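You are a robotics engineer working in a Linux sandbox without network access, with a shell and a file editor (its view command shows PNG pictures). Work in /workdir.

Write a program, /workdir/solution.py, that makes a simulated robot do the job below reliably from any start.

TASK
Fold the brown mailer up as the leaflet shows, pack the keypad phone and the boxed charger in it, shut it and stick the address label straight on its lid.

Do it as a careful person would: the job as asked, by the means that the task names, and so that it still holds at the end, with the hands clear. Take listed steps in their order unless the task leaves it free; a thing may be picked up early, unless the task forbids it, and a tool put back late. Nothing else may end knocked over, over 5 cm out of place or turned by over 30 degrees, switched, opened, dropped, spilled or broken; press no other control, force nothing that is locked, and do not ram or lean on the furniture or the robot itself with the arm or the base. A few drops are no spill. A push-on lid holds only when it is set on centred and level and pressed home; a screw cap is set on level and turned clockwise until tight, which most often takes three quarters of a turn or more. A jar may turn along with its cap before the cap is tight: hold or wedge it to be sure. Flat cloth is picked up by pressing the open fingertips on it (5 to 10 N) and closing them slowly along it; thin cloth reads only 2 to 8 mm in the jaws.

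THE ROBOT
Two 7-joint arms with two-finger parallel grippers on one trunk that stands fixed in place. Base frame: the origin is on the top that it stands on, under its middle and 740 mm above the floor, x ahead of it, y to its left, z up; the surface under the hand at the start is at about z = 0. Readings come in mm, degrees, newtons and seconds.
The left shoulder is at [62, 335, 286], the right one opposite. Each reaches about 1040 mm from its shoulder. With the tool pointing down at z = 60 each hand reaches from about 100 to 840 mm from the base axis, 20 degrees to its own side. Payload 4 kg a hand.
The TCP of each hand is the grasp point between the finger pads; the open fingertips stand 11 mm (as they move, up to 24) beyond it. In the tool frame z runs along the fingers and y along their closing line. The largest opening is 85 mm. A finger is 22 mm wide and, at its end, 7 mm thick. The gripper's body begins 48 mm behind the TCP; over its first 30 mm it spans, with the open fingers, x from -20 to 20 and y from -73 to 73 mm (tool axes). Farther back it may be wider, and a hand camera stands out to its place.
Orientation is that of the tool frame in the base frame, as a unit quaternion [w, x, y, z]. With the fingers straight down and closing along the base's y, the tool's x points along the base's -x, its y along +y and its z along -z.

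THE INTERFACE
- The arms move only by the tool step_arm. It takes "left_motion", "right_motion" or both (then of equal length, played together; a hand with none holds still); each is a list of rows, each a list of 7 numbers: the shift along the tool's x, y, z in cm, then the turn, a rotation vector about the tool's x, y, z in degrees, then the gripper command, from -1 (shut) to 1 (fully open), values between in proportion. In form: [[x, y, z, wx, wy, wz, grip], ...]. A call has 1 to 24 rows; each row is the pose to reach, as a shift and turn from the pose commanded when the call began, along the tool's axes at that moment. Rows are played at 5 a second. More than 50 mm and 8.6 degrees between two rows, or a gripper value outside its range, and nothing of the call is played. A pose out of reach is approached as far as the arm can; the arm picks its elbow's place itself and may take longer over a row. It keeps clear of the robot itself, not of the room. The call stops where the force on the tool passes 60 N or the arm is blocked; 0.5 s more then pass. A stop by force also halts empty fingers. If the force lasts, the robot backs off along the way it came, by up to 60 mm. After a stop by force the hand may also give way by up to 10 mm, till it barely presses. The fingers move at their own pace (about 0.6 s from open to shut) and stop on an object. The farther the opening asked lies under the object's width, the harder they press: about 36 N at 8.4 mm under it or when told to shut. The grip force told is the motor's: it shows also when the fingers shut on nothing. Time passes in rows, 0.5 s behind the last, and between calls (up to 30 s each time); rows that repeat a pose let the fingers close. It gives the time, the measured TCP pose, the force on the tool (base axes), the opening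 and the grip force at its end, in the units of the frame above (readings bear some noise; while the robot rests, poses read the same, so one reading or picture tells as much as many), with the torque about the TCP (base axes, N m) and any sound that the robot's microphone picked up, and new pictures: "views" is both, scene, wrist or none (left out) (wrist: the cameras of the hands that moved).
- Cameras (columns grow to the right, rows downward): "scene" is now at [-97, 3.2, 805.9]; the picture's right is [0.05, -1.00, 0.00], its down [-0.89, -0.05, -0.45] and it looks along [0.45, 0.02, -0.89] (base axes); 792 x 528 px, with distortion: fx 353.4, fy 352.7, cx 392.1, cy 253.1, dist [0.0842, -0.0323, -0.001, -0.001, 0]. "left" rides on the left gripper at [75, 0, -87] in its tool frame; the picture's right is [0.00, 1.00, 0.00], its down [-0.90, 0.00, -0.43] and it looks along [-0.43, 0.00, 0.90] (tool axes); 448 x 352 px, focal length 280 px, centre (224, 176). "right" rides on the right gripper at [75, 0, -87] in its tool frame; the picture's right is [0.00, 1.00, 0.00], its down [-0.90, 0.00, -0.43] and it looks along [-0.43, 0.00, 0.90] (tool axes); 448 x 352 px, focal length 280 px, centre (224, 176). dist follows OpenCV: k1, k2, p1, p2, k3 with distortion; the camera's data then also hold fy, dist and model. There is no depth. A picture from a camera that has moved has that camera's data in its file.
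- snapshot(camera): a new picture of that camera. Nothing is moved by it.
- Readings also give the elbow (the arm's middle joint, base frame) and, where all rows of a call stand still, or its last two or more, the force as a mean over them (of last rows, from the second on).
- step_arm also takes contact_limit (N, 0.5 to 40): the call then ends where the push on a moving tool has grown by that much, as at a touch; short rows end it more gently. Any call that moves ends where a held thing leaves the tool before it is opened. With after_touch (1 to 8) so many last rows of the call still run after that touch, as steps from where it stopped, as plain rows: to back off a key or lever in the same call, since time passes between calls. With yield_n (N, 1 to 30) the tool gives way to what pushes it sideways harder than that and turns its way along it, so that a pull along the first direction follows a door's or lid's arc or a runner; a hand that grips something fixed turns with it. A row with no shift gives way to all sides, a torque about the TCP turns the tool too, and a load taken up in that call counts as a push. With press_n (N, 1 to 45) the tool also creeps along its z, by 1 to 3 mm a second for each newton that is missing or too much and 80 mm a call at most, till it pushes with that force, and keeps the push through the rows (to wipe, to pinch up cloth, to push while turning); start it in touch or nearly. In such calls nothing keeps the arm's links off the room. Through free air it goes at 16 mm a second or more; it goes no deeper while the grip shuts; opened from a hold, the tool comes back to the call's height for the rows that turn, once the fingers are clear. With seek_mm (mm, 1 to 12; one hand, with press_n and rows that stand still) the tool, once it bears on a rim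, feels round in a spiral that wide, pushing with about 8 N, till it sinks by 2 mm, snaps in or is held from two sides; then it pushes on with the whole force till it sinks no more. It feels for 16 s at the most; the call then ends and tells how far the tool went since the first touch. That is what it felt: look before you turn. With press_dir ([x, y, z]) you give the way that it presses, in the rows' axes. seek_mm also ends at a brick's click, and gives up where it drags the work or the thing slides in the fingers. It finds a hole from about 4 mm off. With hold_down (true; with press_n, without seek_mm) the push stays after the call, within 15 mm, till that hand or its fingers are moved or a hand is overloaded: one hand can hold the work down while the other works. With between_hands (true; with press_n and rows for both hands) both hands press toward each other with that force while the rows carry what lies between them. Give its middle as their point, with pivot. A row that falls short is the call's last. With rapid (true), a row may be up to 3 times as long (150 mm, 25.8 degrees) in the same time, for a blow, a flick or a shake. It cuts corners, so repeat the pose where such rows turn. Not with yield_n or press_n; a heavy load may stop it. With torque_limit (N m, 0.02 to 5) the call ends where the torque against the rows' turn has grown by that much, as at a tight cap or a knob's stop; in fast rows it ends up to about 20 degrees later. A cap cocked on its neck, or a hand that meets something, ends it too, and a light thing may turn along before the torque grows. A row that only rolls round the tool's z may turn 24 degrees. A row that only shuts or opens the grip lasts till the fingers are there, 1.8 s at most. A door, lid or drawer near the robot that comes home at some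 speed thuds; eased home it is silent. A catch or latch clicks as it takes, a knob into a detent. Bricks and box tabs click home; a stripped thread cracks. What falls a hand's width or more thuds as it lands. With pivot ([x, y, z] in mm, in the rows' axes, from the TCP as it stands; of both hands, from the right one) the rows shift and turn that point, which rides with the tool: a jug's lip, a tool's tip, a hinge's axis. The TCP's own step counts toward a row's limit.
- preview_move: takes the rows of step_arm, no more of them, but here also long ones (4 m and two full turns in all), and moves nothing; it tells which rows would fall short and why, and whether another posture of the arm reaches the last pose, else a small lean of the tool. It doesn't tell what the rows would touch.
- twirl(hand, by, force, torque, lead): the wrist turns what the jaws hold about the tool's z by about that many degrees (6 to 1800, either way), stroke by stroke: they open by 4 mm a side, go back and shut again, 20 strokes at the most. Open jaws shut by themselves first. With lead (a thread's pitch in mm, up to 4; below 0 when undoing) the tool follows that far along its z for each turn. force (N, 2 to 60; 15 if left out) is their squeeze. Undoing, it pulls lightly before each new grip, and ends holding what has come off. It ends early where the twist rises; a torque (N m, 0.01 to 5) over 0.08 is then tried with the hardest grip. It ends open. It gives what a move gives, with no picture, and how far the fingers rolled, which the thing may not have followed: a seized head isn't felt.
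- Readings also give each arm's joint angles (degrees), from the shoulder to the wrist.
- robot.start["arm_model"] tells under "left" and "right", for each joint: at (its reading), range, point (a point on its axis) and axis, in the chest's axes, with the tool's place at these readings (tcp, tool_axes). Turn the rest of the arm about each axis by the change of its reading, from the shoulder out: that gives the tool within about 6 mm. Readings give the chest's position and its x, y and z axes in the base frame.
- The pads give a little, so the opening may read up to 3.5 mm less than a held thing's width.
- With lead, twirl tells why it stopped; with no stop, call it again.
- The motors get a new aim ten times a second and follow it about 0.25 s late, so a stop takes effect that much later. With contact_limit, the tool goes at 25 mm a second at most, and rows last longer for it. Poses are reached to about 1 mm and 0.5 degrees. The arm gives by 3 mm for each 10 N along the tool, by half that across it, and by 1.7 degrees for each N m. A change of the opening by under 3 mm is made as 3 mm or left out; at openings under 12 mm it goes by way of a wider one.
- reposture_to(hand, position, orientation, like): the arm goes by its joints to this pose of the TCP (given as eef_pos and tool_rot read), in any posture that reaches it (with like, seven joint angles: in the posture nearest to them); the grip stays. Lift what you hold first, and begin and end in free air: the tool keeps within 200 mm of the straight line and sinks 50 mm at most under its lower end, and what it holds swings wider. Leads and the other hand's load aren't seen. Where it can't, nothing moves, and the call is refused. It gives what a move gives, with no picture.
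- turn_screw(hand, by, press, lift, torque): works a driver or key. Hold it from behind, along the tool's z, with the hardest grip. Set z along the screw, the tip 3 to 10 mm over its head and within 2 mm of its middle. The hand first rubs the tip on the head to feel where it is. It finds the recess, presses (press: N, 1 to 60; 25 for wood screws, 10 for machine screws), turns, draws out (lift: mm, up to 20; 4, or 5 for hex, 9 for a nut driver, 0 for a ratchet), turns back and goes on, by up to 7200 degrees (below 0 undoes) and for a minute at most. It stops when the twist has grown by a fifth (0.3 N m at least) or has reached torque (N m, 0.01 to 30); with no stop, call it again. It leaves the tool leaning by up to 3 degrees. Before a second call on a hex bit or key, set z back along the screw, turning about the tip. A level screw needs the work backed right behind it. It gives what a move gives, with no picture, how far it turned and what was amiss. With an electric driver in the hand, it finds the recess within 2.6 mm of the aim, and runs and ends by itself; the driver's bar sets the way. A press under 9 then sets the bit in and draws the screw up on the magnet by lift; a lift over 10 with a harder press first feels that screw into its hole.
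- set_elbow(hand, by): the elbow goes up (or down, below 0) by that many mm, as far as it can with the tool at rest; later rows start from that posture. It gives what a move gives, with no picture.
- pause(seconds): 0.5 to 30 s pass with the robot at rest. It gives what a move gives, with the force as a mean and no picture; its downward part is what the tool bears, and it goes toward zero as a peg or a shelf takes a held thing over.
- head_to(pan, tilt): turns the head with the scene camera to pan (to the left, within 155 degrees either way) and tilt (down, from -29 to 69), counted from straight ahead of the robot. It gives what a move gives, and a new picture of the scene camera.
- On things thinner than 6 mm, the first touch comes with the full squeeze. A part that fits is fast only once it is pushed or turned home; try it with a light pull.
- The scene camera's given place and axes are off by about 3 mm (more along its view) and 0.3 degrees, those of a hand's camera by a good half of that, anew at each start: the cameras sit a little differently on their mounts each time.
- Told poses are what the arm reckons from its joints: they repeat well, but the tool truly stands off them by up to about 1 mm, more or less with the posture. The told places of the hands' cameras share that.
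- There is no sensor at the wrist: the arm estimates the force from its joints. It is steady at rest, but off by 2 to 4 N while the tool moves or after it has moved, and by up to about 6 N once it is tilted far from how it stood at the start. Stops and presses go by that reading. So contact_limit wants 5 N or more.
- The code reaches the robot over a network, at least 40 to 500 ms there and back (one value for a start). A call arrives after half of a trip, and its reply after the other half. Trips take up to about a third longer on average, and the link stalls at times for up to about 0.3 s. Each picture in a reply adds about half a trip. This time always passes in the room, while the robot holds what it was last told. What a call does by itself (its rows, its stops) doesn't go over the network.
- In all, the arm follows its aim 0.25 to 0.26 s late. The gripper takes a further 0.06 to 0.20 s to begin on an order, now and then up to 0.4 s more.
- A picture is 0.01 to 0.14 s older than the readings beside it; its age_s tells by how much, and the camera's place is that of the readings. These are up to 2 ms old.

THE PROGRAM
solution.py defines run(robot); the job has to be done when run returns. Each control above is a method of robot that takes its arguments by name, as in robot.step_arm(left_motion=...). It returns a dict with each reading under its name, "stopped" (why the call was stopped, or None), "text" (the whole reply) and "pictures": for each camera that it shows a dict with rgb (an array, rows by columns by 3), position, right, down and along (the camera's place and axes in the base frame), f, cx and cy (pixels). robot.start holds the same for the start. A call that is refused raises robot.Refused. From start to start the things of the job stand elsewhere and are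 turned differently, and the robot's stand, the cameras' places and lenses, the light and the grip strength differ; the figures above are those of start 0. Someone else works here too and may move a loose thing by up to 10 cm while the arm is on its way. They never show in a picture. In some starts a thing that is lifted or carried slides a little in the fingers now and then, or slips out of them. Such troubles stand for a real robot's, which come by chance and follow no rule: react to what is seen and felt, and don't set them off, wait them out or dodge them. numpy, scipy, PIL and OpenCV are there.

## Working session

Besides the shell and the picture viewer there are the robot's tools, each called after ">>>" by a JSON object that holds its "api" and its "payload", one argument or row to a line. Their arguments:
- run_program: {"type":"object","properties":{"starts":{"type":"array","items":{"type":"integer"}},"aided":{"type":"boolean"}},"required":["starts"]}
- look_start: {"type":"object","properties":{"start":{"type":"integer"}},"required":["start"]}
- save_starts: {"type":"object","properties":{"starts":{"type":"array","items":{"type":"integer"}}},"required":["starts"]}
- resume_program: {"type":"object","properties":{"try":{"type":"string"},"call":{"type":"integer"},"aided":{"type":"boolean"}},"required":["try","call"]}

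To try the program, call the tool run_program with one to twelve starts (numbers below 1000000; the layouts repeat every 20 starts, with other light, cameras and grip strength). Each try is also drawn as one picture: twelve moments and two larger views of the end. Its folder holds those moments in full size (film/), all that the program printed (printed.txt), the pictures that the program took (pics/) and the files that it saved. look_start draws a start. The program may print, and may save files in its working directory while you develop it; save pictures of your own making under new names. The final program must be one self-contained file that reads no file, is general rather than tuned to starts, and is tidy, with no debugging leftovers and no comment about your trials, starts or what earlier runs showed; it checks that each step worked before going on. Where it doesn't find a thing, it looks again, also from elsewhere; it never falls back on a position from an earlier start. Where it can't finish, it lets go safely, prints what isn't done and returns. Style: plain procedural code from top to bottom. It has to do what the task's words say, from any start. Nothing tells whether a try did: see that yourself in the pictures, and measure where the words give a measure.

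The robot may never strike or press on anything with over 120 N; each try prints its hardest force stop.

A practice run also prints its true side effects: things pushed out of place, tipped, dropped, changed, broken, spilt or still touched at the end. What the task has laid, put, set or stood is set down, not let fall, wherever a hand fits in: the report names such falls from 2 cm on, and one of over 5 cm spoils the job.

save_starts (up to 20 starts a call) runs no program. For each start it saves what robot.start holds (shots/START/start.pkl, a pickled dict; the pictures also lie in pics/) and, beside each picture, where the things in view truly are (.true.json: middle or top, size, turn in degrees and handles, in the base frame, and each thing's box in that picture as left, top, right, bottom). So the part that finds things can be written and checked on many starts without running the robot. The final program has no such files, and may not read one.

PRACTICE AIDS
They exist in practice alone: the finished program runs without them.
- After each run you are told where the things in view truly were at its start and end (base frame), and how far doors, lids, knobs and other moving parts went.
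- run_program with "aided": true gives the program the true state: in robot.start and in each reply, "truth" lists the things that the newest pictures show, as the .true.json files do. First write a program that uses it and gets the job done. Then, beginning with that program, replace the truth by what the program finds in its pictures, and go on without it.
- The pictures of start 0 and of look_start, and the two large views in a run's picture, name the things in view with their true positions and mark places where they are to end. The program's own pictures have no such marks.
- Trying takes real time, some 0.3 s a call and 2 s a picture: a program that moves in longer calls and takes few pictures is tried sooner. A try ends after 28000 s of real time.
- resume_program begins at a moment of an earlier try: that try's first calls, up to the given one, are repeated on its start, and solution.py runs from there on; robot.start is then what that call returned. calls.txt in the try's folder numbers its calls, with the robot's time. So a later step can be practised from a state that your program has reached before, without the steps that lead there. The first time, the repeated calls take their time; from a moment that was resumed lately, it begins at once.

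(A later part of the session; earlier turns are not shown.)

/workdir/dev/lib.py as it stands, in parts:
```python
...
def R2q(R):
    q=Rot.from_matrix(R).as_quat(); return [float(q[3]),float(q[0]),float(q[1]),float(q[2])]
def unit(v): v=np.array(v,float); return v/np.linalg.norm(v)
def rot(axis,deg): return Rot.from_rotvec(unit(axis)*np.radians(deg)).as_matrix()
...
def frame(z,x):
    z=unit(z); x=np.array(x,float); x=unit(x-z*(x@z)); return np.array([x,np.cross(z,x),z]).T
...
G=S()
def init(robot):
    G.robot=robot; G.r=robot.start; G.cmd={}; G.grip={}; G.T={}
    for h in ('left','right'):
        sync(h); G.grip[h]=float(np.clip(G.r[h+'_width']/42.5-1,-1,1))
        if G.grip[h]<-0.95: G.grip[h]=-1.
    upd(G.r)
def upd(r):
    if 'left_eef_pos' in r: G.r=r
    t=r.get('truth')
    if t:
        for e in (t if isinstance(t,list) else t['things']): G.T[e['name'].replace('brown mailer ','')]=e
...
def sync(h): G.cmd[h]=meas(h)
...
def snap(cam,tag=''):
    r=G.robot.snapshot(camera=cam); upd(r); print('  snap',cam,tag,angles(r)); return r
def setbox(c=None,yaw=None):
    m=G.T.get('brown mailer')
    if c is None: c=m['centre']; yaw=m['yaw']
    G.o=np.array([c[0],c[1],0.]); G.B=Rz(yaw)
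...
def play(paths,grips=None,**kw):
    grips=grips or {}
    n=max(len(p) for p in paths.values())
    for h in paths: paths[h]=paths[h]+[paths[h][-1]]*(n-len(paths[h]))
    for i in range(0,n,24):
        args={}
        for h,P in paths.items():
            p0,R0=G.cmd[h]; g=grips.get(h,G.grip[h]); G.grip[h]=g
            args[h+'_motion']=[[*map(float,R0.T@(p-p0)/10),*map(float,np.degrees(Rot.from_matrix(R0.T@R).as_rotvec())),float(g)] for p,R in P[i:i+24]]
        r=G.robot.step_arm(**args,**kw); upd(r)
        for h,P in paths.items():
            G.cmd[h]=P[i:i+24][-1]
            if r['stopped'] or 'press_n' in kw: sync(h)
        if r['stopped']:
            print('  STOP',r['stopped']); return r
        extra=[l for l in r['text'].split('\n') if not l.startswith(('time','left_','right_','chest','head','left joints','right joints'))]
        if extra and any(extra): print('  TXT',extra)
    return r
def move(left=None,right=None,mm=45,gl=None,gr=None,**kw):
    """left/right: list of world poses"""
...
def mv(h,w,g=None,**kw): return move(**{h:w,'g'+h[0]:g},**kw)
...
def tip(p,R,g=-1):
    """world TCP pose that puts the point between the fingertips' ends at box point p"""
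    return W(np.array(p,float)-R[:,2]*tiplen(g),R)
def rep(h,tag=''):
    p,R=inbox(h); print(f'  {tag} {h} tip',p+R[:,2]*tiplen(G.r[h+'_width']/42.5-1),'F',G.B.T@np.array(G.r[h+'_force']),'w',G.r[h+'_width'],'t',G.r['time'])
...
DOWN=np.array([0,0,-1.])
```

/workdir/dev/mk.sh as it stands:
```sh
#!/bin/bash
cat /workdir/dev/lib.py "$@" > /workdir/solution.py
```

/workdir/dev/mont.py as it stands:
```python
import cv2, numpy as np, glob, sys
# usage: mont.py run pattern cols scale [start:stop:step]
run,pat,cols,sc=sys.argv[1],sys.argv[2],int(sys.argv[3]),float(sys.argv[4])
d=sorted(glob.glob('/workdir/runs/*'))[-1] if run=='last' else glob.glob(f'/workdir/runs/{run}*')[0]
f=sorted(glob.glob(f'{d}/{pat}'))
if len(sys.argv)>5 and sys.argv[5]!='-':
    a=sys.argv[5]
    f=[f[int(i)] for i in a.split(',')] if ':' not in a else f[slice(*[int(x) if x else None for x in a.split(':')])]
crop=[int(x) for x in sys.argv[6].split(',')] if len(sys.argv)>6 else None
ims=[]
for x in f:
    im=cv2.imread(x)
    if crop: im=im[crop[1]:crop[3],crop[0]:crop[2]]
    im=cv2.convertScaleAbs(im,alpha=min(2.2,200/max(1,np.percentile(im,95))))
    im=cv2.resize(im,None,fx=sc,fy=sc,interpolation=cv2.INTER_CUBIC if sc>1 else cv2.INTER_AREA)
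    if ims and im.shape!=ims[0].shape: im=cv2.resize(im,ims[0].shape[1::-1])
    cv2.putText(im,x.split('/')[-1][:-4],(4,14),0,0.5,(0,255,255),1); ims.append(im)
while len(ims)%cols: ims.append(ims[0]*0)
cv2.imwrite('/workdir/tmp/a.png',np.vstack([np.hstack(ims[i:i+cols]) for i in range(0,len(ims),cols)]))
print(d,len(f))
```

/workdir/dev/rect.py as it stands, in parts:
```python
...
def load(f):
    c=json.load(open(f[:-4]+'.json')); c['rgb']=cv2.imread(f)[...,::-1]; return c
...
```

View /workdir/tmp/a.png

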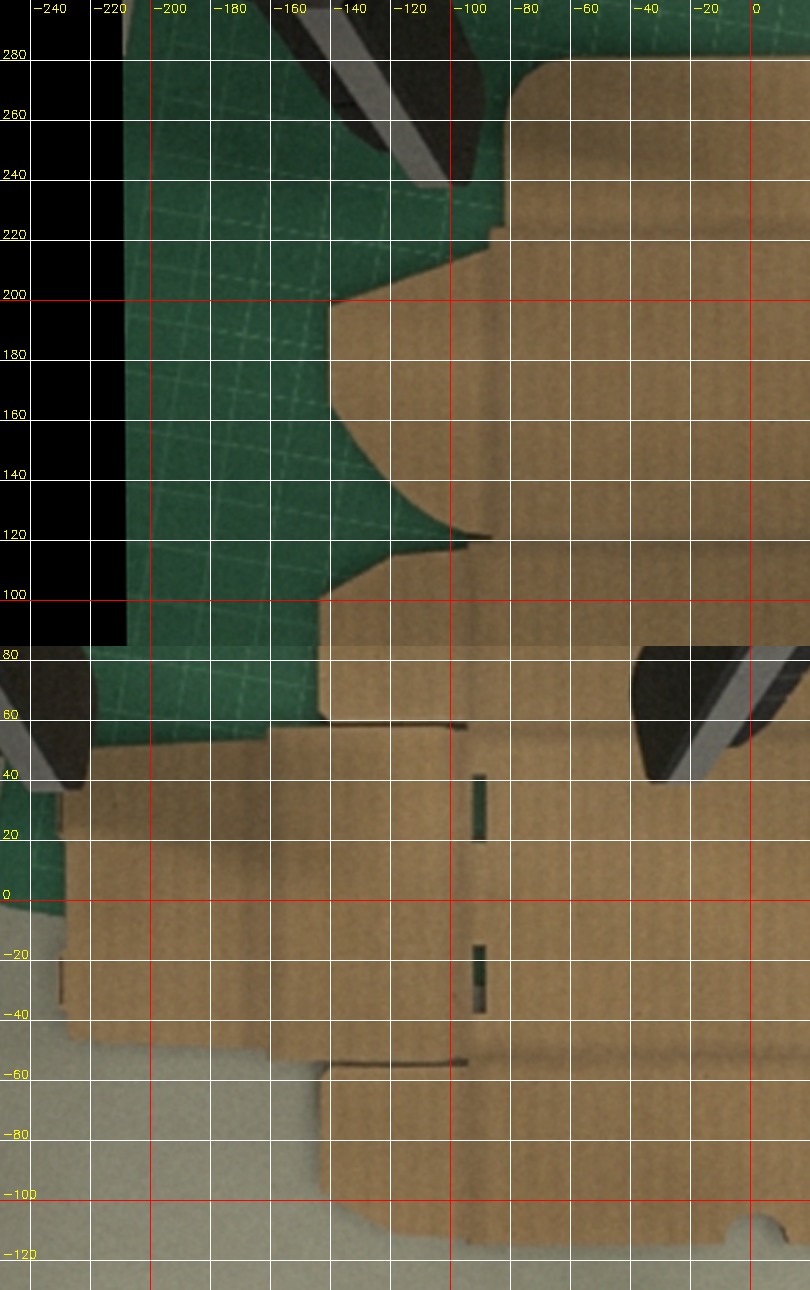

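```bash
cd /workdir; cat > dev/e2.py <<'EOF'
def run(robot):
    init(robot); setbox()
    Rr=frame(DOWN,[0,1,0]); Rl=frame(DOWN,[0,-1,0])
    move(left=tip([-150,-130,120],Rl),right=tip([20,35,120],Rr),gl=-1,gr=-1)
    mv('right',tip([20,35,8],Rr)); rep('right')
    p=G.cmd['right']
    r=play({'right':[p]*3},press_n=20,hold_down=True); print(r['text']); rep('right')
    mv('left',[tip([20,-135,60],Rl),tip([20,-135,6],Rl)]); rep('left')
    for z in (3,2,1,0,-1,-2):
        mv('left',tip([20,-135,z],Rl)); rep('left',z)
    mv('left',tip([20,-135,1],Rl)); rep('left')
    for v in (-131,-130,-129,-128,-127,-126):
        mv('left',tip([20,v,1],Rl)); rep('left',v)
    for a in (3,6,10,15,20):
        mv('left',tip([20,-54-11-61*np.cos(np.radians(a)),1+63*np.sin(np.radians(a))],Rl)); rep('left',a); snap('left')
    rep('right')
    snap('scene')
EOF
dev/mk.sh dev/e2.py; cat > dev/pr.sh <<'EOF'
#!/bin/bash
d=$(ls -d /workdir/runs/* | tail -1); echo $d; cat $d/printed.txt
EOF
chmod +x dev/pr.sh
```

```text
(no output)
```

>>> {"api": "run_program", "payload": {
  "starts": [16],
  "aided": true
}}

```text
start 16: the program ran to its end; ended at 29 s after 28 calls; force stops 0; side effects: none; picture: runs/005_start16/film.png
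truly, at the start (base frame, mm): brown mailer middle [400.0, 33.0, 2.0], turned -102.0 degrees; keypad phone middle [161.0, 197.0, 8.0], turned -154.0 degrees; brown mailer inside top [404.0, 32.0, 3.0], turned -102.0 degrees; boxed charger middle [180.0, 412.0, 12.0], turned -1.0 degrees; address label middle [179.0, -230.0, 75.0], turned -118.0 degrees; leaflet middle [639.0, 406.0, 133.0], turned -89.0 degrees; brown mailer right back ear middle [457.0, -101.0, 2.0], turned to 0.0 degrees (shut 90.0, open 0.0); brown mailer right outer wall middle [372.0, -94.0, 2.0], turned to -0.0 degrees (shut 90.0, open 0.0); brown mailer right lid wing middle [542.0, -111.0, 2.0], turned to 0.0 degrees (shut 90.0, open 0.0); brown mailer right wall top middle [365.0, -128.0, 2.0], turned to 0.0 degrees (shut 90.0, open 0.0); brown mailer back wall middle [484.0, 15.0, 2.0], turned to -0.0 degrees (shut 90.0, open 0.0); brown mailer right inner wall middle [358.0, -162.0, 2.0], turned to 0.0 degrees (shut 90.0, open 0.0); brown mailer lid middle [566.0, -3.0, 2.0], turned to -0.0 degrees (shut 90.0, open 0.0); brown mailer right front ear middle [293.0, -65.0, 2.0], turned to -0.0 degrees (shut 90.0, open 0.0); brown mailer front wall middle [317.0, 51.0, 2.0], turned to 0.0 degrees (shut 90.0, open 0.0); brown mailer tuck flap middle [644.0, -21.0, 2.0], turned to -0.0 degrees (shut 90.0, open 0.0)
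truly, at the end (base frame, mm): brown mailer middle [400.0, 33.0, 2.0], turned -102.0 degrees; keypad phone middle [161.0, 197.0, 8.0], turned -154.0 degrees; brown mailer inside top [404.0, 32.0, 3.0], turned -102.0 degrees; boxed charger middle [180.0, 412.0, 12.0], turned -1.0 degrees; address label middle [179.0, -230.0, 75.0], turned -118.0 degrees; brown mailer back wall middle [484.0, 15.0, 2.0], turned to -0.0 degrees (shut 90.0, open 0.0); brown mailer right back ear middle [457.0, -101.0, 2.0], turned to 0.0 degrees (shut 90.0, open 0.0); brown mailer right outer wall middle [372.0, -94.0, 2.0], turned to -0.0 degrees (shut 90.0, open 0.0); brown mailer left front ear middle [343.0, 167.0, 2.0], turned to -0.0 degrees (shut 90.0, open 0.0); brown mailer right wall top middle [365.0, -128.0, 2.0], turned to 0.0 degrees (shut 90.0, open 0.0); brown mailer left outer wall middle [428.0, 160.0, 2.0], turned to -0.0 degrees (shut 90.0, open 0.0); brown mailer right lid wing middle [542.0, -111.0, 2.0], turned to 0.0 degrees (shut 90.0, open 0.0); brown mailer lid middle [566.0, -3.0, 2.0], turned to -0.0 degrees (shut 90.0, open 0.0); brown mailer front wall middle [317.0, 51.0, 2.0], turned to 0.0 degrees (shut 90.0, open 0.0); brown mailer left wall top middle [435.0, 194.0, 2.0], turned to 0.0 degrees (shut 90.0, open 0.0); brown mailer right front ear middle [293.0, -65.0, 2.0], turned to -0.0 degrees (shut 90.0, open 0.0)
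truly, parts that move: brown mailer right back ear turns from 90 (shut) to 0 (open) degrees: 0 at the start, 0 to 0 on the way, 0 at the end; brown mailer right outer wall turns from 90 (shut) to 0 (open) degrees: -0 at the start, -0 to -0 on the way, -0 at the end; brown mailer right lid wing turns from 90 (shut) to 0 (open) degrees: 0 at the start, 0 to 0 on the way, 0 at the end; brown mailer right wall top turns from 90 (shut) to 0 (open) degrees: 0 at the start, 0 to 0 on the way, 0 at the end; brown mailer back wall turns from 90 (shut) to 0 (open) degrees: -0 at the start, -0 to -0 on the way, -0 at the end; brown mailer right inner wall turns from 90 (shut) to 0 (open) degrees: 0 at the start, 0 to 0 on the way, 0 at the end; brown mailer lid turns from 90 (shut) to 0 (open) degrees: -0 at the start, -0 to -0 on the way, -0 at the end; brown mailer right front ear turns from 90 (shut) to 0 (open) degrees: -0 at the start, -0 to -0 on the way, -0 at the end
367.4, 304.2, 229.8]
left_tool_rot: [0.002, 0.058, 0.998, -0.001]
left_force: [0.3, -0.8, 1.5]
left_mean force: [0.33, -0.83, 1.5]
left_wrist_torque: [0.17, 0.13, -0.03]
left_width: 0.0
left_gripper_force: 33.0
left_joint angles: [50.8, 6.3, 51.5, 117.5, -6.0, 58.5, -169.7]
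left_elbow: [98.2, 295.1, 703.0]
right_eef_pos: [439.0, -34.5, 105.9]
right_tool_rot: [-0.002, 0.712, -0.702, 0.0]
right_force: [-1.1, -0.4, 0.9]
right_mean force: [-0.93, -0.01, 0.91]
right_still pressing with: 20
right_wrist_torque: [0.05, -0.13, 0.03]
right_width: 0.0
right_gripper_force: 33.7
right_joint angles: [0.3, 82.0, -101.5, 94.9, 81.1, 100.6, 173.9]
right_elbow: [476.0, -341.0, 350.9]
right joints allow a turn about the tool's z of: [360.0, 0.0]
chest position: [0.1, 0.0, 286.0]
chest axes: [[1.0, 0.0, 0.0], [0.0, 1.0, 0.0], [0.0, 0.0, 1.0]]
head pan, tilt: [21.2, 66.7]
   right tip [57.8 52.2 81.9] F [ 0.6 -1.   0.9] w 0.0 t 6.1
   left tip [-88.7 -77.6  91.5] F [0.7 0.4 0.9] w 0.0 t 8.3
  3 left tip [-89.1 -77.7  89.5] F [ 1.3 -0.1  1. ] w 0.0 t 9.3
  2 left tip [-88.4 -77.4  88.3] F [0.7 1.  1.4] w 0.0 t 10.3
  1 left tip [-88.6 -77.5  87.1] F [1.2 0.7 1.4] w 0.0 t 11.3
  0 left tip [-88.5 -77.5  86.2] F [1.  1.  1.6] w 0.0 t 12.3
  -1 left tip [-88.5 -77.4  85.2] F [ 1.5 -0.2  1.6] w 0.0 t 13.3
  -2 left tip [-88.6 -77.4  84.3] F [ 0.7 -0.9  0.8] w 0.0 t 14.3
   left tip [-88.7 -77.5  87.3] F [ 1.  -0.2 -0.1] w 0.0 t 15.3
  -131 left tip [-89.3 -73.2  86.9] F [ 0.1 -0.5  1.5] w 0.0 t 16.3
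  -130 left tip [-89.6 -72.5  87.1] F [ 0.3 -0.3  0.2] w 0.0 t 17.3
  -129 left tip [-89.4 -71.3  86.8] F [ 0.  -0.5  0.8] w 0.0 t 18.4
  -128 left tip [-90.  -70.5  86.9] F [ 0.2 -0.7  0.4] w 0.0 t 19.4
  -127 left tip [-90.  -69.1  86.6] F [ 0.3 -0.9 -0.3] w 0.0 t 20.4
  -126 left tip [-90.  -69.1  86.5] F [ 0.4 -0.9 -0.4] w 0.0 t 21.4
  3 left tip [-89.7 -68.1  90.9] F [ 0.4 -0.9 -0.4] w 0.0 t 22.4
  snap left   | [400.0, 33.0, 2.0] -102.0 t0
  6 left tip [-89.4 -68.1  94. ] F [ 0.6 -0.4 -0.8] w 0.0 t 23.9
  snap left   | [400.0, 33.0, 2.0] -102.0 t0
  10 left tip [-90.4 -67.2  98.5] F [-0.1  0.3 -1.6] w 0.0 t 25.4
  snap left   | [400.0, 33.0, 2.0] -102.0 t0
  15 left tip [-89.9 -65.8 103.5] F [ 1.6 -1.7 -1.2] w 0.0 t 26.9
  snap left   | [400.0, 33.0, 2.0] -102.0 t0
  20 left tip [-89.9 -64.9 108.8] F [ 1.2  0.3 -1.2] w 0.0 t 28.3
  snap left   | [400.0, 33.0, 2.0] -102.0 t0
   right tip [57.7 52.6 66.6] F [ 0.1 -2.1  1.4] w 0.0 t 28.3
  snap scene   | [400.0, 33.0, 2.0] -102.0 t0
```

```bash
cd /workdir; dev/pr.sh | head -48 | grep -v -E '^(left_|chest|head)'
```

```text
/workdir/runs/005_start16
  TXT ['right hand out of reach, approached as far as the arm can: row 12 (row 12: joint 6, 7 at its end (1 is at the shoulder); short by 6.0 mm and 5.0 degrees)']
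   right tip [58.1 53.  96.5] F [ 0.9 -1.7  0.6] w 0.0 t 4.7
time: 6.1
right_eef_pos: [439.0, -34.5, 105.9]
right_tool_rot: [-0.002, 0.712, -0.702, 0.0]
right_force: [-1.1, -0.4, 0.9]
right_mean force: [-0.93, -0.01, 0.91]
right_still pressing with: 20
right_wrist_torque: [0.05, -0.13, 0.03]
right_width: 0.0
right_gripper_force: 33.7
right_joint angles: [0.3, 82.0, -101.5, 94.9, 81.1, 100.6, 173.9]
right_elbow: [476.0, -341.0, 350.9]
right joints allow a turn about the tool's z of: [360.0, 0.0]
   right tip [57.8 52.2 81.9] F [ 0.6 -1.   0.9] w 0.0 t 6.1
   left tip [-88.7 -77.6  91.5] F [0.7 0.4 0.9] w 0.0 t 8.3
  3 left tip [-89.1 -77.7  89.5] F [ 1.3 -0.1  1. ] w 0.0 t 9.3
  2 left tip [-88.4 -77.4  88.3] F [0.7 1.  1.4] w 0.0 t 10.3
  1 left tip [-88.6 -77.5  87.1] F [1.2 0.7 1.4] w 0.0 t 11.3
  0 left tip [-88.5 -77.5  86.2] F [1.  1.  1.6] w 0.0 t 12.3
  -1 left tip [-88.5 -77.4  85.2] F [ 1.5 -0.2  1.6] w 0.0 t 13.3
  -2 left tip [-88.6 -77.4  84.3] F [ 0.7 -0.9  0.8] w 0.0 t 14.3
   left tip [-88.7 -77.5  87.3] F [ 1.  -0.2 -0.1] w 0.0 t 15.3
  -131 left tip [-89.3 -73.2  86.9] F [ 0.1 -0.5  1.5] w 0.0 t 16.3
  -130 left tip [-89.6 -72.5  87.1] F [ 0.3 -0.3  0.2] w 0.0 t 17.3
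  -129 left tip [-89.4 -71.3  86.8] F [ 0.  -0.5  0.8] w 0.0 t 18.4
  -128 left tip [-90.  -70.5  86.9] F [ 0.2 -0.7  0.4] w 0.0 t 19.4
  -127 left tip [-90.  -69.1  86.6] F [ 0.3 -0.9 -0.3] w 0.0 t 20.4
  -126 left tip [-90.  -69.1  86.5] F [ 0.4 -0.9 -0.4] w 0.0 t 21.4
  3 left tip [-89.7 -68.1  90.9] F [ 0.4 -0.9 -0.4] w 0.0 t 22.4
  snap left   | [400.0, 33.0, 2.0] -102.0 t0
  6 left tip [-89.4 -68.1  94. ] F [ 0.6 -0.4 -0.8] w 0.0 t 23.9
  snap left   | [400.0, 33.0, 2.0] -102.0 t0
  10 left tip [-90.4 -67.2  98.5] F [-0.1  0.3 -1.6] w 0.0 t 25.4
  snap left   | [400.0, 33.0, 2.0] -102.0 t0
```

```bash
cd /workdir; cat >> dev/lib.py <<'EOF'
from scipy.optimize import least_squares
LOG=open('log.txt','w')
def print(*a):
    LOG.write(' '.join(str(x) for x in a)+'\n'); LOG.flush()
def rodr(a,t):
    K=np.array([[0,-a[2],a[1]],[a[2],0,-a[0]],[-a[1],a[0],0]]); return np.eye(3)+np.sin(t)*K+(1-np.cos(t))*K@K
def loadarm(start):
    G.arm={}
    for h in ('left','right'):
        m=start['arm_model'][h]; c=np.array(start['chest position'])
        U,_,Vt=np.linalg.svd(np.array(m['tool_axes']).T)
        G.arm[h]=dict(at=np.array(m['at']),rng=np.array(m['range']),pt=np.array(m['point'])+c,ax=np.array([unit(a) for a in m['axis']]),tcp=np.array(m['tcp'])+c,R=U@Vt)
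def fk(h,q):
    m=G.arm[h]; R=np.eye(3); t=np.zeros(3); pts=[]; axs=[]
    for i in range(7):
        pts.append(R@m['pt'][i]+t); axs.append(R@m['ax'][i])
        Ri=rodr(m['ax'][i],np.radians(q[i]-m['at'][i])); t=t+R@(m['pt'][i]-Ri@m['pt'][i]); R=R@Ri
    return R@m['tcp']+t,R@m['R'],np.array(pts),np.array(axs)
def ik(h,pose,seed=None,sw=0):
    m=G.arm[h]; sg=1 if h=='left' else -1
    def res(q):
        p,R,pts,_=fk(h,q)
        margin=np.minimum(q-m['rng'][:,0],m['rng'][:,1]-q)
        return np.r_[p-pose[0],np.degrees(Rot.from_matrix(R@pose[1].T).as_rotvec())*3,(q[2]-sw)*0.01,np.maximum(0,np.array([25,20,25,12,25,20,35])-margin)*0.05]
    az=np.degrees(np.arctan2(pose[0][1]-335*sg,pose[0][0]-60))*-sg
    seeds=[seed] if seed is not None else [[az,25,0,95,0,60,q7] for q7 in (-110,0,110)]
    best=min((least_squares(res,np.clip(s,m['rng'][:,0]+1,m['rng'][:,1]-1),bounds=m['rng'].T,xtol=1e-4,ftol=1e-5) for s in seeds),key=lambda s:s.cost)
    return best.x,np.abs(best.fun[:6]).max()
def go(h,pose,sw=0,seed=None):
    q,e=ik(h,pose,seed,sw)
    r=G.robot.reposture_to(hand=h,position=[float(x) for x in pose[0]],orientation=R2q(pose[1]),like=[float(x) for x in q]); upd(r)
    G.cmd[h]=pose
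    if r['stopped']: print('  STOP go',r['stopped']); sync(h)
    if e>1 or np.abs(q-r[h+'_joint angles']).max()>10: print('  go',h,'want',q,'err',round(e,1),'got',r[h+'_joint angles'])
    return r
EOF
python3 - <<'EOF'
import re,pickle
s=open('/workdir/dev/lib.py').read()
st=pickle.load(open('/workdir/shots/0/start.pkl','rb'))
s=s.replace("    upd(G.r)\ndef upd","    upd(G.r); loadarm(G.r if 'arm_model' in G.r else ARM0)\ndef upd")
s=s.replace("if r['stopped'] or 'press_n' in kw: sync(h)","if r['stopped'] or 'press_n' in kw or h+' hand out of reach' in r['text']: sync(h)")
s+="ARM0="+repr({'arm_model':st['arm_model'],'chest position':st['chest position']})+"\n"
open('/workdir/dev/lib.py','w').write(s)
EOF
cat > dev/pr.sh <<'EOF'
#!/bin/bash
d=$(ls -d /workdir/runs/* | tail -1); echo $d; cat $(find $d -name log.txt)
EOF
cat > dev/e2.py <<'EOF'
def run(robot):
    init(robot); setbox()
    Rr=frame(DOWN,[0,1,0]); Rl=frame(DOWN,[0,-1,0])
    move(left=G.cmd['left'],right=G.cmd['right'],gl=-1,gr=-1)
    go('right',tip([20,35,100],Rr))
    mv('right',tip([20,35,6],Rr)); rep('right')
    p=G.cmd['right']
    r=play({'right':[p]*6},press_n=20,hold_down=True); rep('right')
    go('left',tip([20,-135,100],Rl))
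    mv('left',[tip([20,-135,6],Rl)]); rep('left')
    for z in (3,2,1,0,-1,-2):
        mv('left',tip([20,-135,z],Rl)); rep('left',z)
    mv('left',tip([20,-135,1],Rl)); rep('left')
    for v in (-131,-130,-129,-128,-127,-126):
        mv('left',tip([20,v,1],Rl)); rep('left',v)
    for a in (3,6,10,15,20):
        mv('left',tip([20,-54-11-61*np.cos(np.radians(a)),1+63*np.sin(np.radians(a))],Rl)); rep('left',a); snap('left')
    rep('right')
    snap('scene')
EOF
dev/mk.sh dev/e2.py
```

```text
(no output)
```

>>> {"api": "run_program", "payload": {
  "starts": [16],
  "aided": true
}}

```text
start 16: the program ran to its end; ended at 54 s after 30 calls; force stops 0; side effects: post box is still touched; picture: runs/006_start16/film.png
truly, at the start (base frame, mm): brown mailer middle [400.0, 33.0, 2.0], turned -102.0 degrees; keypad phone middle [161.0, 197.0, 8.0], turned -154.0 degrees; brown mailer inside top [404.0, 32.0, 3.0], turned -102.0 degrees; boxed charger middle [180.0, 412.0, 12.0], turned -1.0 degrees; address label middle [179.0, -230.0, 75.0], turned -118.0 degrees; leaflet middle [639.0, 406.0, 133.0], turned -89.0 degrees; brown mailer right back ear middle [457.0, -101.0, 2.0], turned to 0.0 degrees (shut 90.0, open 0.0); brown mailer right outer wall middle [372.0, -94.0, 2.0], turned to -0.0 degrees (shut 90.0, open 0.0); brown mailer right lid wing middle [542.0, -111.0, 2.0], turned to 0.0 degrees (shut 90.0, open 0.0); brown mailer right wall top middle [365.0, -128.0, 2.0], turned to 0.0 degrees (shut 90.0, open 0.0); brown mailer back wall middle [484.0, 15.0, 2.0], turned to -0.0 degrees (shut 90.0, open 0.0); brown mailer right inner wall middle [358.0, -162.0, 2.0], turned to 0.0 degrees (shut 90.0, open 0.0); brown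 mailer lid middle [566.0, -3.0, 2.0], turned to -0.0 degrees (shut 90.0, open 0.0); brown mailer right front ear middle [293.0, -65.0, 2.0], turned to -0.0 degrees (shut 90.0, open 0.0); brown mailer front wall middle [317.0, 51.0, 2.0], turned to 0.0 degrees (shut 90.0, open 0.0); brown mailer tuck flap middle [644.0, -21.0, 2.0], turned to -0.0 degrees (shut 90.0, open 0.0)
truly, at the end (base frame, mm): brown mailer middle [401.0, 34.0, 2.0], turned -102.0 degrees; keypad phone middle [161.0, 197.0, 8.0], turned -154.0 degrees; boxed charger middle [180.0, 412.0, 12.0], turned -1.0 degrees; address label middle [179.0, -230.0, 75.0], turned -118.0 degrees; brown mailer back wall middle [485.0, 15.0, 2.0], turned to 0.0 degrees (shut 90.0, open 0.0); brown mailer front wall middle [318.0, 52.0, 2.0], turned to 0.8 degrees (shut 90.0, open 0.0); brown mailer right back ear middle [458.0, -100.0, 2.0], turned to 0.0 degrees (shut 90.0, open 0.0); brown mailer right front ear middle [293.0, -64.0, 2.0], turned to 0.0 degrees (shut 90.0, open 0.0); brown mailer right outer wall middle [373.0, -93.0, 2.0], turned to 0.0 degrees (shut 90.0, open 0.0); brown mailer lid middle [566.0, -3.0, 2.0], turned to -0.0 degrees (shut 90.0, open 0.0); brown mailer left back ear middle [508.0, 132.0, 2.0], turned to 0.0 degrees (shut 90.0, open 0.0); brown mailer left front ear middle [344.0, 168.0, 2.0], turned to -0.0 degrees (shut 90.0, open 0.0); brown mailer right wall top middle [366.0, -128.0, 2.0], turned to -0.0 degrees (shut 90.0, open 0.0); brown mailer left outer wall middle [429.0, 161.0, 2.0], turned to 0.0 degrees (shut 90.0, open 0.0); brown mailer right lid wing middle [543.0, -110.0, 2.0], turned to 0.0 degrees (shut 90.0, open 0.0); brown mailer right inner wall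 middle [358.0, -161.0, 2.0], turned to -0.0 degrees (shut 90.0, open 0.0)
truly, parts that move: brown mailer right back ear turns from 90 (shut) to 0 (open) degrees: 0 at the start, 0 to 0 on the way, 0 at the end; brown mailer right outer wall turns from 90 (shut) to 0 (open) degrees: -0 at the start, -0 to -0 on the way, 0 at the end; brown mailer right lid wing turns from 90 (shut) to 0 (open) degrees: 0 at the start, 0 to 0 on the way, 0 at the end; brown mailer right wall top turns from 90 (shut) to 0 (open) degrees: 0 at the start, 0 to 0 on the way, -0 at the end; brown mailer back wall turns from 90 (shut) to 0 (open) degrees: -0 at the start, -0 to -0 on the way, 0 at the end; brown mailer right inner wall turns from 90 (shut) to 0 (open) degrees: 0 at the start, 0 to 0 on the way, -0 at the end; brown mailer lid turns from 90 (shut) to 0 (open) degrees: -0 at the start, -0 to -0 on the way, -0 at the end; brown mailer right front ear turns from 90 (shut) to 0 (open) degrees: -0 at the start, -0 to -0 on the way, 0 at the end
```

```bash
cd /workdir; dev/pr.sh
```

```text
/workdir/runs/006_start16
   right tip [19.5 35.2  5.6] F [-0.1 -1.6  1.8] w 0.0 t 13.9
   right tip [19.6 35.2  2.5] F [ 4.3 -3.  19.3] w 0.0 t 15.9
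   left tip [  19.9 -135.1    6. ] F [ 1.8 -0.2  1. ] w 0.0 t 32.9
  3 left tip [  20.2 -135.     3.6] F [ 0.9 -0.7  1.2] w 0.0 t 33.9
  2 left tip [  19.9 -135.3    2.7] F [ 1.2 -0.4  1.3] w 0.0 t 34.9
  1 left tip [  20.  -135.1    1.6] F [ 1.1 -0.7  1.7] w 0.0 t 35.9
  0 left tip [  20.  -135.3    0.6] F [ 0.3 -0.8  1.8] w 0.0 t 36.9
  -1 left tip [  20.3 -135.     0.3] F [-0.6 -1.2  4.2] w 0.0 t 37.9
  -2 left tip [  20.3 -135.     0.3] F [-0.9 -1.8  6.8] w 0.0 t 38.9
   left tip [  20.2 -135.     1.1] F [ 0.3 -0.1  1.9] w 0.0 t 39.9
  -131 left tip [  20.4 -131.2    1.3] F [ 0.6 -0.2  1.4] w 0.0 t 40.9
  -130 left tip [  19.8 -130.5    1.3] F [ 0.9 -0.2  0.9] w 0.0 t 41.9
  -129 left tip [  20.2 -129.2    1.3] F [ 0.9 -0.5  1.1] w 0.0 t 42.9
  -128 left tip [  20.3 -127.8    1.5] F [ 1.3 -0.2  1. ] w 0.0 t 43.9
  -127 left tip [  19.6 -127.     1.3] F [ 1.4 -0.7 -0.1] w 0.0 t 44.9
  -126 left tip [  20.3 -126.9    1.2] F [ 2.5 -2.4  0.5] w 0.0 t 45.9
  3 left tip [  19.4 -126.7    3.8] F [ 0.5 -2.2 -0.3] w 0.0 t 46.9
  snap left  FW=2 | [401.0, 33.0, 2.0] -102.0 t0
  6 left tip [  19.4 -126.4    6.8] F [ 0.1 -1.6 -1.7] w 0.0 t 48.4
  snap left  FW=1 | [401.0, 33.0, 2.0] -102.0 t0
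  10 left tip [  19.5 -125.    12.3] F [ 0.8 -0.4 -0.7] w 0.0 t 49.8
  snap left  FW=1 | [401.0, 33.0, 2.0] -102.0 t0
  15 left tip [  20.1 -123.3   17.3] F [ 1.2 -0.  -0.2] w 0.0 t 51.3
  snap left  FW=1 | [401.0, 34.0, 2.0] -102.0 t0
  20 left tip [  19.5 -122.3   22.5] F [ 1.5  0.2 -0.3] w 0.0 t 52.7
  snap left  FW=1 | [401.0, 34.0, 2.0] -102.0 t0
   right tip [18.7 35.7  2.7] F [ 2.9 -2.  18.5] w 0.0 t 52.7
  snap scene  FW=1 | [401.0, 34.0, 2.0] -102.0 t0
```

```bash
cd /workdir; python3 - <<'EOF'
s=open('/workdir/dev/lib.py').read()
a=s.index('def ik('); b=s.index('def go(')
s=s[:a]+'''MARG=np.array([25,20,25,12,25,20,35.])
def ik1(h,pose,q,sw=0,it=40):
    m=G.arm[h]; q=np.array(q,float); lo,hi=m['rng'].T
    for k in range(it):
        p,R,pts,axs=fk(h,q)
        E=pose[1]@R.T; w=np.array([E[2,1]-E[1,2],E[0,2]-E[2,0],E[1,0]-E[0,1]])/2
        ang=np.degrees(np.arctan2(np.linalg.norm(w),(np.trace(E)-1)/2)); w=w/(np.linalg.norm(w)+1e-9)*ang
        e=np.r_[pose[0]-p,w*3]; J=np.vstack([np.cross(axs,p-pts).T*np.pi/180,axs.T*3])
        over=np.maximum(0,lo+MARG-q)-np.maximum(0,q-hi+MARG)
        A=np.vstack([J,np.diag((over!=0)*0.05),np.eye(7)[2:3]*0.01]); b=np.r_[e,over*0.05,(sw-q[2])*0.01]
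        dq=np.linalg.solve(A.T@A+1e-4*np.eye(7),A.T@b); s=np.abs(dq).max()
        q=np.clip(q+dq*min(1,25/(s+1e-9)),lo,hi)
        if s<0.1: break
    return q,np.abs(e).max(),b@b
def ik(h,pose,seed=None,sw=0):
    sg=1 if h=='left' else -1
    az=np.degrees(np.arctan2(pose[0][1]-335*sg,pose[0][0]-60))*-sg
    seeds=[seed] if seed is not None else [[az,25,0,95,0,60,q7] for q7 in (-110,0,110)]
    return min((ik1(h,pose,s,sw) for s in seeds),key=lambda s:s[2])[:2]
'''+s[b:]
s=s.replace("from scipy.optimize import least_squares\n","")
open('/workdir/dev/lib.py','w').write(s)
EOF
cat > dev/e2.py <<'EOF'
def run(robot):
    init(robot); setbox()
    Rr=frame(DOWN,[1,0.3,0]); Rl=frame(DOWN,[0,-1,0])
    move(left=G.cmd['left'],right=G.cmd['right'],gl=-1,gr=-1)
    Rr=frame(DOWN,[0,1,0])
    go('right',tip([20,45,100],Rr))
    mv('right',tip([20,45,4],Rr)); rep('right')
    p=G.cmd['right']
    r=play({'right':[p]*6},press_n=30,hold_down=True); rep('right')
    go('left',tip([30,-135,100],Rl))
    mv('left',[tip([30,-135,0.5],Rl)]); rep('left')
    for v in (-126,-125,-124):
        mv('left',tip([30,v,0.5],Rl)); rep('left',v)
    for a in (3,6,10,15,20,30):
        mv('left',tip([30,-54-11-59*np.cos(np.radians(a)),0.5+63*np.sin(np.radians(a))],Rl)); rep('left',a); snap('left')
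    rep('right')
    mv('left',tip([30,-140,35],Rl)); rep('left'); snap('left','free')
    mv('left',tip([30,-140,8],Rl)); rep('left')
    for v in (-100,-80,-70):
        mv('left',tip([30,v,20 if v>-90 else 8],Rl)); rep('left',v); snap('left')
        mv('left',tip([30,-135,8],Rl)); rep('left',v); snap('left','free')
    snap('scene')
EOF
dev/mk.sh dev/e2.py
```

```text
(no output)
```

>>> {"api": "run_program", "payload": {
  "starts": [16],
  "aided": true
}}

```text
start 16: the program crashed; ended at 16 s after 5 calls; force stops 0; side effects: post box is still touched; post box back is still touched; picture: runs/007_start16/film.png
truly, at the start (base frame, mm): brown mailer middle [400.0, 33.0, 2.0], turned -102.0 degrees; keypad phone middle [161.0, 197.0, 8.0], turned -154.0 degrees; brown mailer inside top [404.0, 32.0, 3.0], turned -102.0 degrees; boxed charger middle [180.0, 412.0, 12.0], turned -1.0 degrees; address label middle [179.0, -230.0, 75.0], turned -118.0 degrees; leaflet middle [639.0, 406.0, 133.0], turned -89.0 degrees; brown mailer right back ear middle [457.0, -101.0, 2.0], turned to 0.0 degrees (shut 90.0, open 0.0); brown mailer right outer wall middle [372.0, -94.0, 2.0], turned to -0.0 degrees (shut 90.0, open 0.0); brown mailer right lid wing middle [542.0, -111.0, 2.0], turned to 0.0 degrees (shut 90.0, open 0.0); brown mailer right wall top middle [365.0, -128.0, 2.0], turned to 0.0 degrees (shut 90.0, open 0.0); brown mailer back wall middle [484.0, 15.0, 2.0], turned to -0.0 degrees (shut 90.0, open 0.0); brown mailer right inner wall middle [358.0, -162.0, 2.0], turned to 0.0 degrees (shut 90.0, open 0.0); brown mailer lid middle [566.0, -3.0, 2.0], turned to -0.0 degrees (shut 90.0, open 0.0); brown mailer right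 front ear middle [293.0, -65.0, 2.0], turned to -0.0 degrees (shut 90.0, open 0.0); brown mailer front wall middle [317.0, 51.0, 2.0], turned to 0.0 degrees (shut 90.0, open 0.0); brown mailer tuck flap middle [644.0, -21.0, 2.0], turned to -0.0 degrees (shut 90.0, open 0.0)
truly, at the end (base frame, mm): brown mailer middle [400.0, 33.0, 2.0], turned -102.0 degrees; keypad phone middle [161.0, 197.0, 8.0], turned -154.0 degrees; brown mailer inside top [404.0, 32.0, 3.0], turned -102.0 degrees; boxed charger middle [180.0, 412.0, 12.0], turned -1.0 degrees; address label middle [179.0, -230.0, 75.0], turned -118.0 degrees; brown mailer back wall middle [484.0, 15.0, 2.0], turned to 0.0 degrees (shut 90.0, open 0.0); brown mailer right back ear middle [457.0, -101.0, 2.0], turned to 0.0 degrees (shut 90.0, open 0.0); brown mailer right outer wall middle [372.0, -94.0, 2.0], turned to 0.0 degrees (shut 90.0, open 0.0); brown mailer lid middle [566.0, -3.0, 2.0], turned to -0.0 degrees (shut 90.0, open 0.0); brown mailer front wall middle [317.0, 51.0, 2.0], turned to -0.0 degrees (shut 90.0, open 0.0); brown mailer left back ear middle [508.0, 131.0, 2.0], turned to 0.0 degrees (shut 90.0, open 0.0); brown mailer right wall top middle [365.0, -128.0, 2.0], turned to -0.0 degrees (shut 90.0, open 0.0); brown mailer right lid wing middle [542.0, -111.0, 2.0], turned to 0.0 degrees (shut 90.0, open 0.0); brown mailer left outer wall middle [428.0, 160.0, 2.0], turned to 0.0 degrees (shut 90.0, open 0.0); brown mailer right front ear middle [293.0, -65.0, 2.0], turned to 0.0 degrees (shut 90.0, open 0.0); brown mailer left lid wing middle [590.0, 104.0, 2.0], turned to -0.0 degrees (shut 90.0, open 0.0)
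truly, parts that move: brown mailer right back ear turns from 90 (shut) to 0 (open) degrees: 0 at the start, 0 to 0 on the way, 0 at the end; brown mailer right outer wall turns from 90 (shut) to 0 (open) degrees: -0 at the start, -0 to -0 on the way, 0 at the end; brown mailer right lid wing turns from 90 (shut) to 0 (open) degrees: 0 at the start, 0 to 0 on the way, 0 at the end; brown mailer right wall top turns from 90 (shut) to 0 (open) degrees: 0 at the start, 0 to 0 on the way, -0 at the end; brown mailer back wall turns from 90 (shut) to 0 (open) degrees: -0 at the start, -0 to -0 on the way, 0 at the end; brown mailer right inner wall turns from 90 (shut) to 0 (open) degrees: 0 at the start, 0 to 0 on the way, 0 at the end; brown mailer lid turns from 90 (shut) to 0 (open) degrees: -0 at the start, -0 to -0 on the way, -0 at the end; brown mailer right front ear turns from 90 (shut) to 0 (open) degrees: -0 at the start, -0 to -0 on the way, 0 at the end
Traceback (most recent call last):
  File "solution.py", line 145, in run
    go('left',tip([30,-135,100],Rl))
    ~~^^^^^^^^^^^^^^^^^^^^^^^^^^^^^^
  File "solution.py", line 130, in go
    r=G.robot.reposture_to(hand=h,position=[float(x) for x in pose[0]],orientation=R2q(pose[1]),like=[float(x) for x in q]); upd(r)
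Refused: it found no way there; nothing moved
```

```bash
cd /workdir; dev/pr.sh
```

```text
/workdir/runs/007_start16
   right tip [20.4 45.1  3.9] F [-0.   0.7  1.1] w 0.0 t 13.8
   right tip [19.8 45.2  2.6] F [ 7.8 -6.6 30. ] w 0.0 t 15.8
```

```bash
cd /workdir; ls runs/006_start16/film; cat runs/006_start16/calls.txt | head -6; python3 dev/mont.py 006 'film/*' 2 1 -2:
```

```text
00_0s.png
01_13s.png
02_13s.png
03_31s.png
04_37s.png
05_42s.png
06_42s.png
07_47s.png
08_53s.png
09_53s.png
10_53s.png
11_54s.png
1 1.5 s step_arm
2 12.5 s reposture_to
3 13.9 s step_arm
4 15.9 s step_arm
5 31.5 s reposture_to
6 32.9 s step_arm
/workdir/runs/006_start16 2
```

View /workdir/runs/006_start16/film.png

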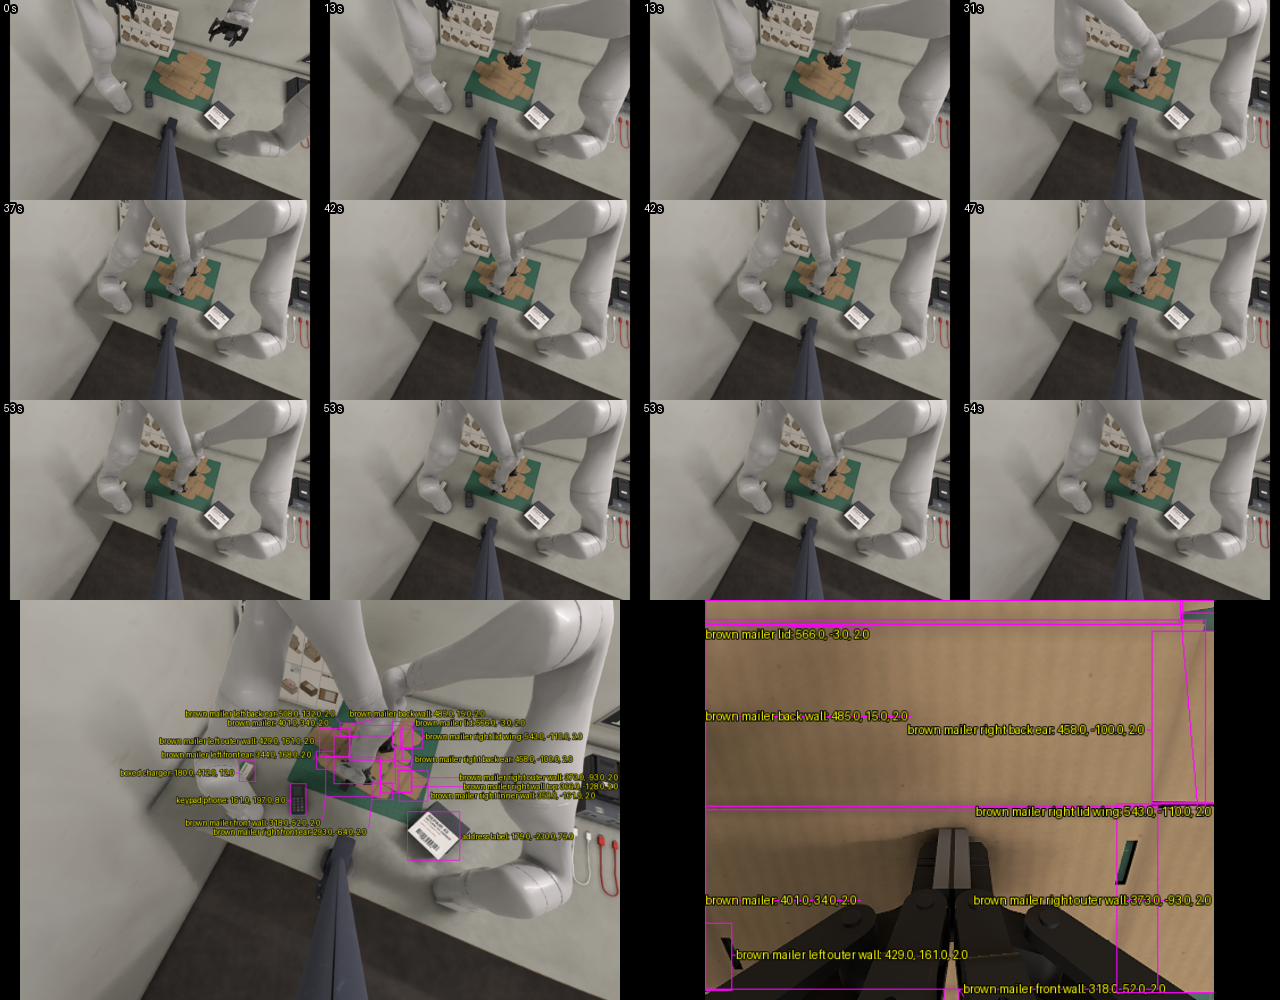

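```bash
cd /workdir; cat > dev/e2.py <<'EOF'
def run(robot):
    init(robot); setbox()
    move(left=G.cmd['left'],right=G.cmd['right'],gl=-1,gr=-1)
    Rr=frame(rot([1,0,0],-15)@DOWN,[0,1,0]); Rl=frame(DOWN,[0,-1,0])
    go('left',tip([-100,-135,150],Rl)); print(G.r['left_joint angles'])
    go('right',tip([20,35,100],Rr)); print(G.r['right_joint angles'])
    mv('right',tip([20,35,6],Rr)); rep('right')
    p=G.cmd['right']
    r=play({'right':[p]*6},press_n=30,hold_down=True,press_dir=list(Rr.T@DOWN)); rep('right')
    mv('left',[tip([30,-135,100],Rl),tip([30,-135,0.5],Rl)]); rep('left')
    for v in (-126,-125,-124):
        mv('left',tip([30,v,0.5],Rl)); rep('left',v)
    for a in (3,6,10,15,20,30):
        mv('left',tip([30,-54-11-59*np.cos(np.radians(a)),0.5+63*np.sin(np.radians(a))],Rl)); rep('left',a); snap('left')
    rep('right')
    mv('left',tip([30,-140,35],Rl)); rep('left'); snap('left','free')
    mv('left',tip([30,-140,8],Rl)); rep('left')
    for v in (-100,-80,-70):
        mv('left',tip([30,v,20 if v>-90 else 8],Rl)); rep('left',v); snap('left')
        mv('left',tip([30,-135,8],Rl)); rep('left',v); snap('left','free')
    snap('scene')
EOF
dev/mk.sh dev/e2.py
```

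```text
(no output)
```

>>> {"api": "run_program", "payload": {
  "starts": [16],
  "aided": true
}}

```text
start 16: the program ran to its end; ended at 57 s after 37 calls; force stops 0; side effects: post box is still touched; picture: runs/008_start16/film.png
truly, at the start (base frame, mm): brown mailer middle [400.0, 33.0, 2.0], turned -102.0 degrees; keypad phone middle [161.0, 197.0, 8.0], turned -154.0 degrees; brown mailer inside top [404.0, 32.0, 3.0], turned -102.0 degrees; boxed charger middle [180.0, 412.0, 12.0], turned -1.0 degrees; address label middle [179.0, -230.0, 75.0], turned -118.0 degrees; leaflet middle [639.0, 406.0, 133.0], turned -89.0 degrees; brown mailer right back ear middle [457.0, -101.0, 2.0], turned to 0.0 degrees (shut 90.0, open 0.0); brown mailer right outer wall middle [372.0, -94.0, 2.0], turned to -0.0 degrees (shut 90.0, open 0.0); brown mailer right lid wing middle [542.0, -111.0, 2.0], turned to 0.0 degrees (shut 90.0, open 0.0); brown mailer right wall top middle [365.0, -128.0, 2.0], turned to 0.0 degrees (shut 90.0, open 0.0); brown mailer back wall middle [484.0, 15.0, 2.0], turned to -0.0 degrees (shut 90.0, open 0.0); brown mailer right inner wall middle [358.0, -162.0, 2.0], turned to 0.0 degrees (shut 90.0, open 0.0); brown mailer lid middle [566.0, -3.0, 2.0], turned to -0.0 degrees (shut 90.0, open 0.0); brown mailer right front ear middle [293.0, -65.0, 2.0], turned to -0.0 degrees (shut 90.0, open 0.0); brown mailer front wall middle [317.0, 51.0, 2.0], turned to 0.0 degrees (shut 90.0, open 0.0); brown mailer tuck flap middle [644.0, -21.0, 2.0], turned to -0.0 degrees (shut 90.0, open 0.0)
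truly, at the end (base frame, mm): brown mailer middle [402.0, 34.0, 2.0], turned -102.0 degrees; keypad phone middle [161.0, 197.0, 8.0], turned -154.0 degrees; boxed charger middle [180.0, 412.0, 12.0], turned -1.0 degrees; address label middle [179.0, -230.0, 75.0], turned -118.0 degrees; brown mailer back wall middle [485.0, 16.0, 2.0], turned to 0.1 degrees (shut 90.0, open 0.0); brown mailer front wall middle [318.0, 52.0, 2.0], turned to 0.4 degrees (shut 90.0, open 0.0); brown mailer right front ear middle [294.0, -64.0, 2.0], turned to -0.0 degrees (shut 90.0, open 0.0); brown mailer right back ear middle [459.0, -100.0, 2.0], turned to 0.1 degrees (shut 90.0, open 0.0); brown mailer right outer wall middle [374.0, -93.0, 2.0], turned to 0.1 degrees (shut 90.0, open 0.0); brown mailer lid middle [567.0, -2.0, 2.0], turned to 0.0 degrees (shut 90.0, open 0.0); brown mailer left back ear middle [509.0, 132.0, 2.0], turned to 0.0 degrees (shut 90.0, open 0.0); brown mailer right wall top middle [367.0, -127.0, 2.0], turned to -0.0 degrees (shut 90.0, open 0.0); brown mailer left outer wall middle [429.0, 161.0, 2.0], turned to 0.1 degrees (shut 90.0, open 0.0); brown mailer right lid wing middle [544.0, -110.0, 2.0], turned to -0.0 degrees (shut 90.0, open 0.0); brown mailer left front ear middle [345.0, 168.0, 2.0], turned to -0.0 degrees (shut 90.0, open 0.0); brown mailer left lid wing middle [591.0, 105.0, 2.0], turned to -0.0 degrees (shut 90.0, open 0.0)
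truly, parts that move: brown mailer right back ear turns from 90 (shut) to 0 (open) degrees: 0 at the start, 0 to 0.1 on the way, 0.1 at the end; brown mailer right outer wall turns from 90 (shut) to 0 (open) degrees: -0 at the start, -0 to 0.1 on the way, 0.1 at the end; brown mailer right lid wing turns from 90 (shut) to 0 (open) degrees: 0 at the start, 0 to 0 on the way, -0 at the end; brown mailer right wall top turns from 90 (shut) to 0 (open) degrees: 0 at the start, 0 to 0 on the way, -0 at the end; brown mailer back wall turns from 90 (shut) to 0 (open) degrees: -0 at the start, -0 to 1 on the way, 0.1 at the end; brown mailer right inner wall turns from 90 (shut) to 0 (open) degrees: 0 at the start, 0 to 0 on the way, 0 at the end; brown mailer lid turns from 90 (shut) to 0 (open) degrees: -0 at the start, -0 to -0 on the way, 0 at the end; brown mailer right front ear turns from 90 (shut) to 0 (open) degrees: -0 at the start, -0 to -0 on the way, -0 at the end
```

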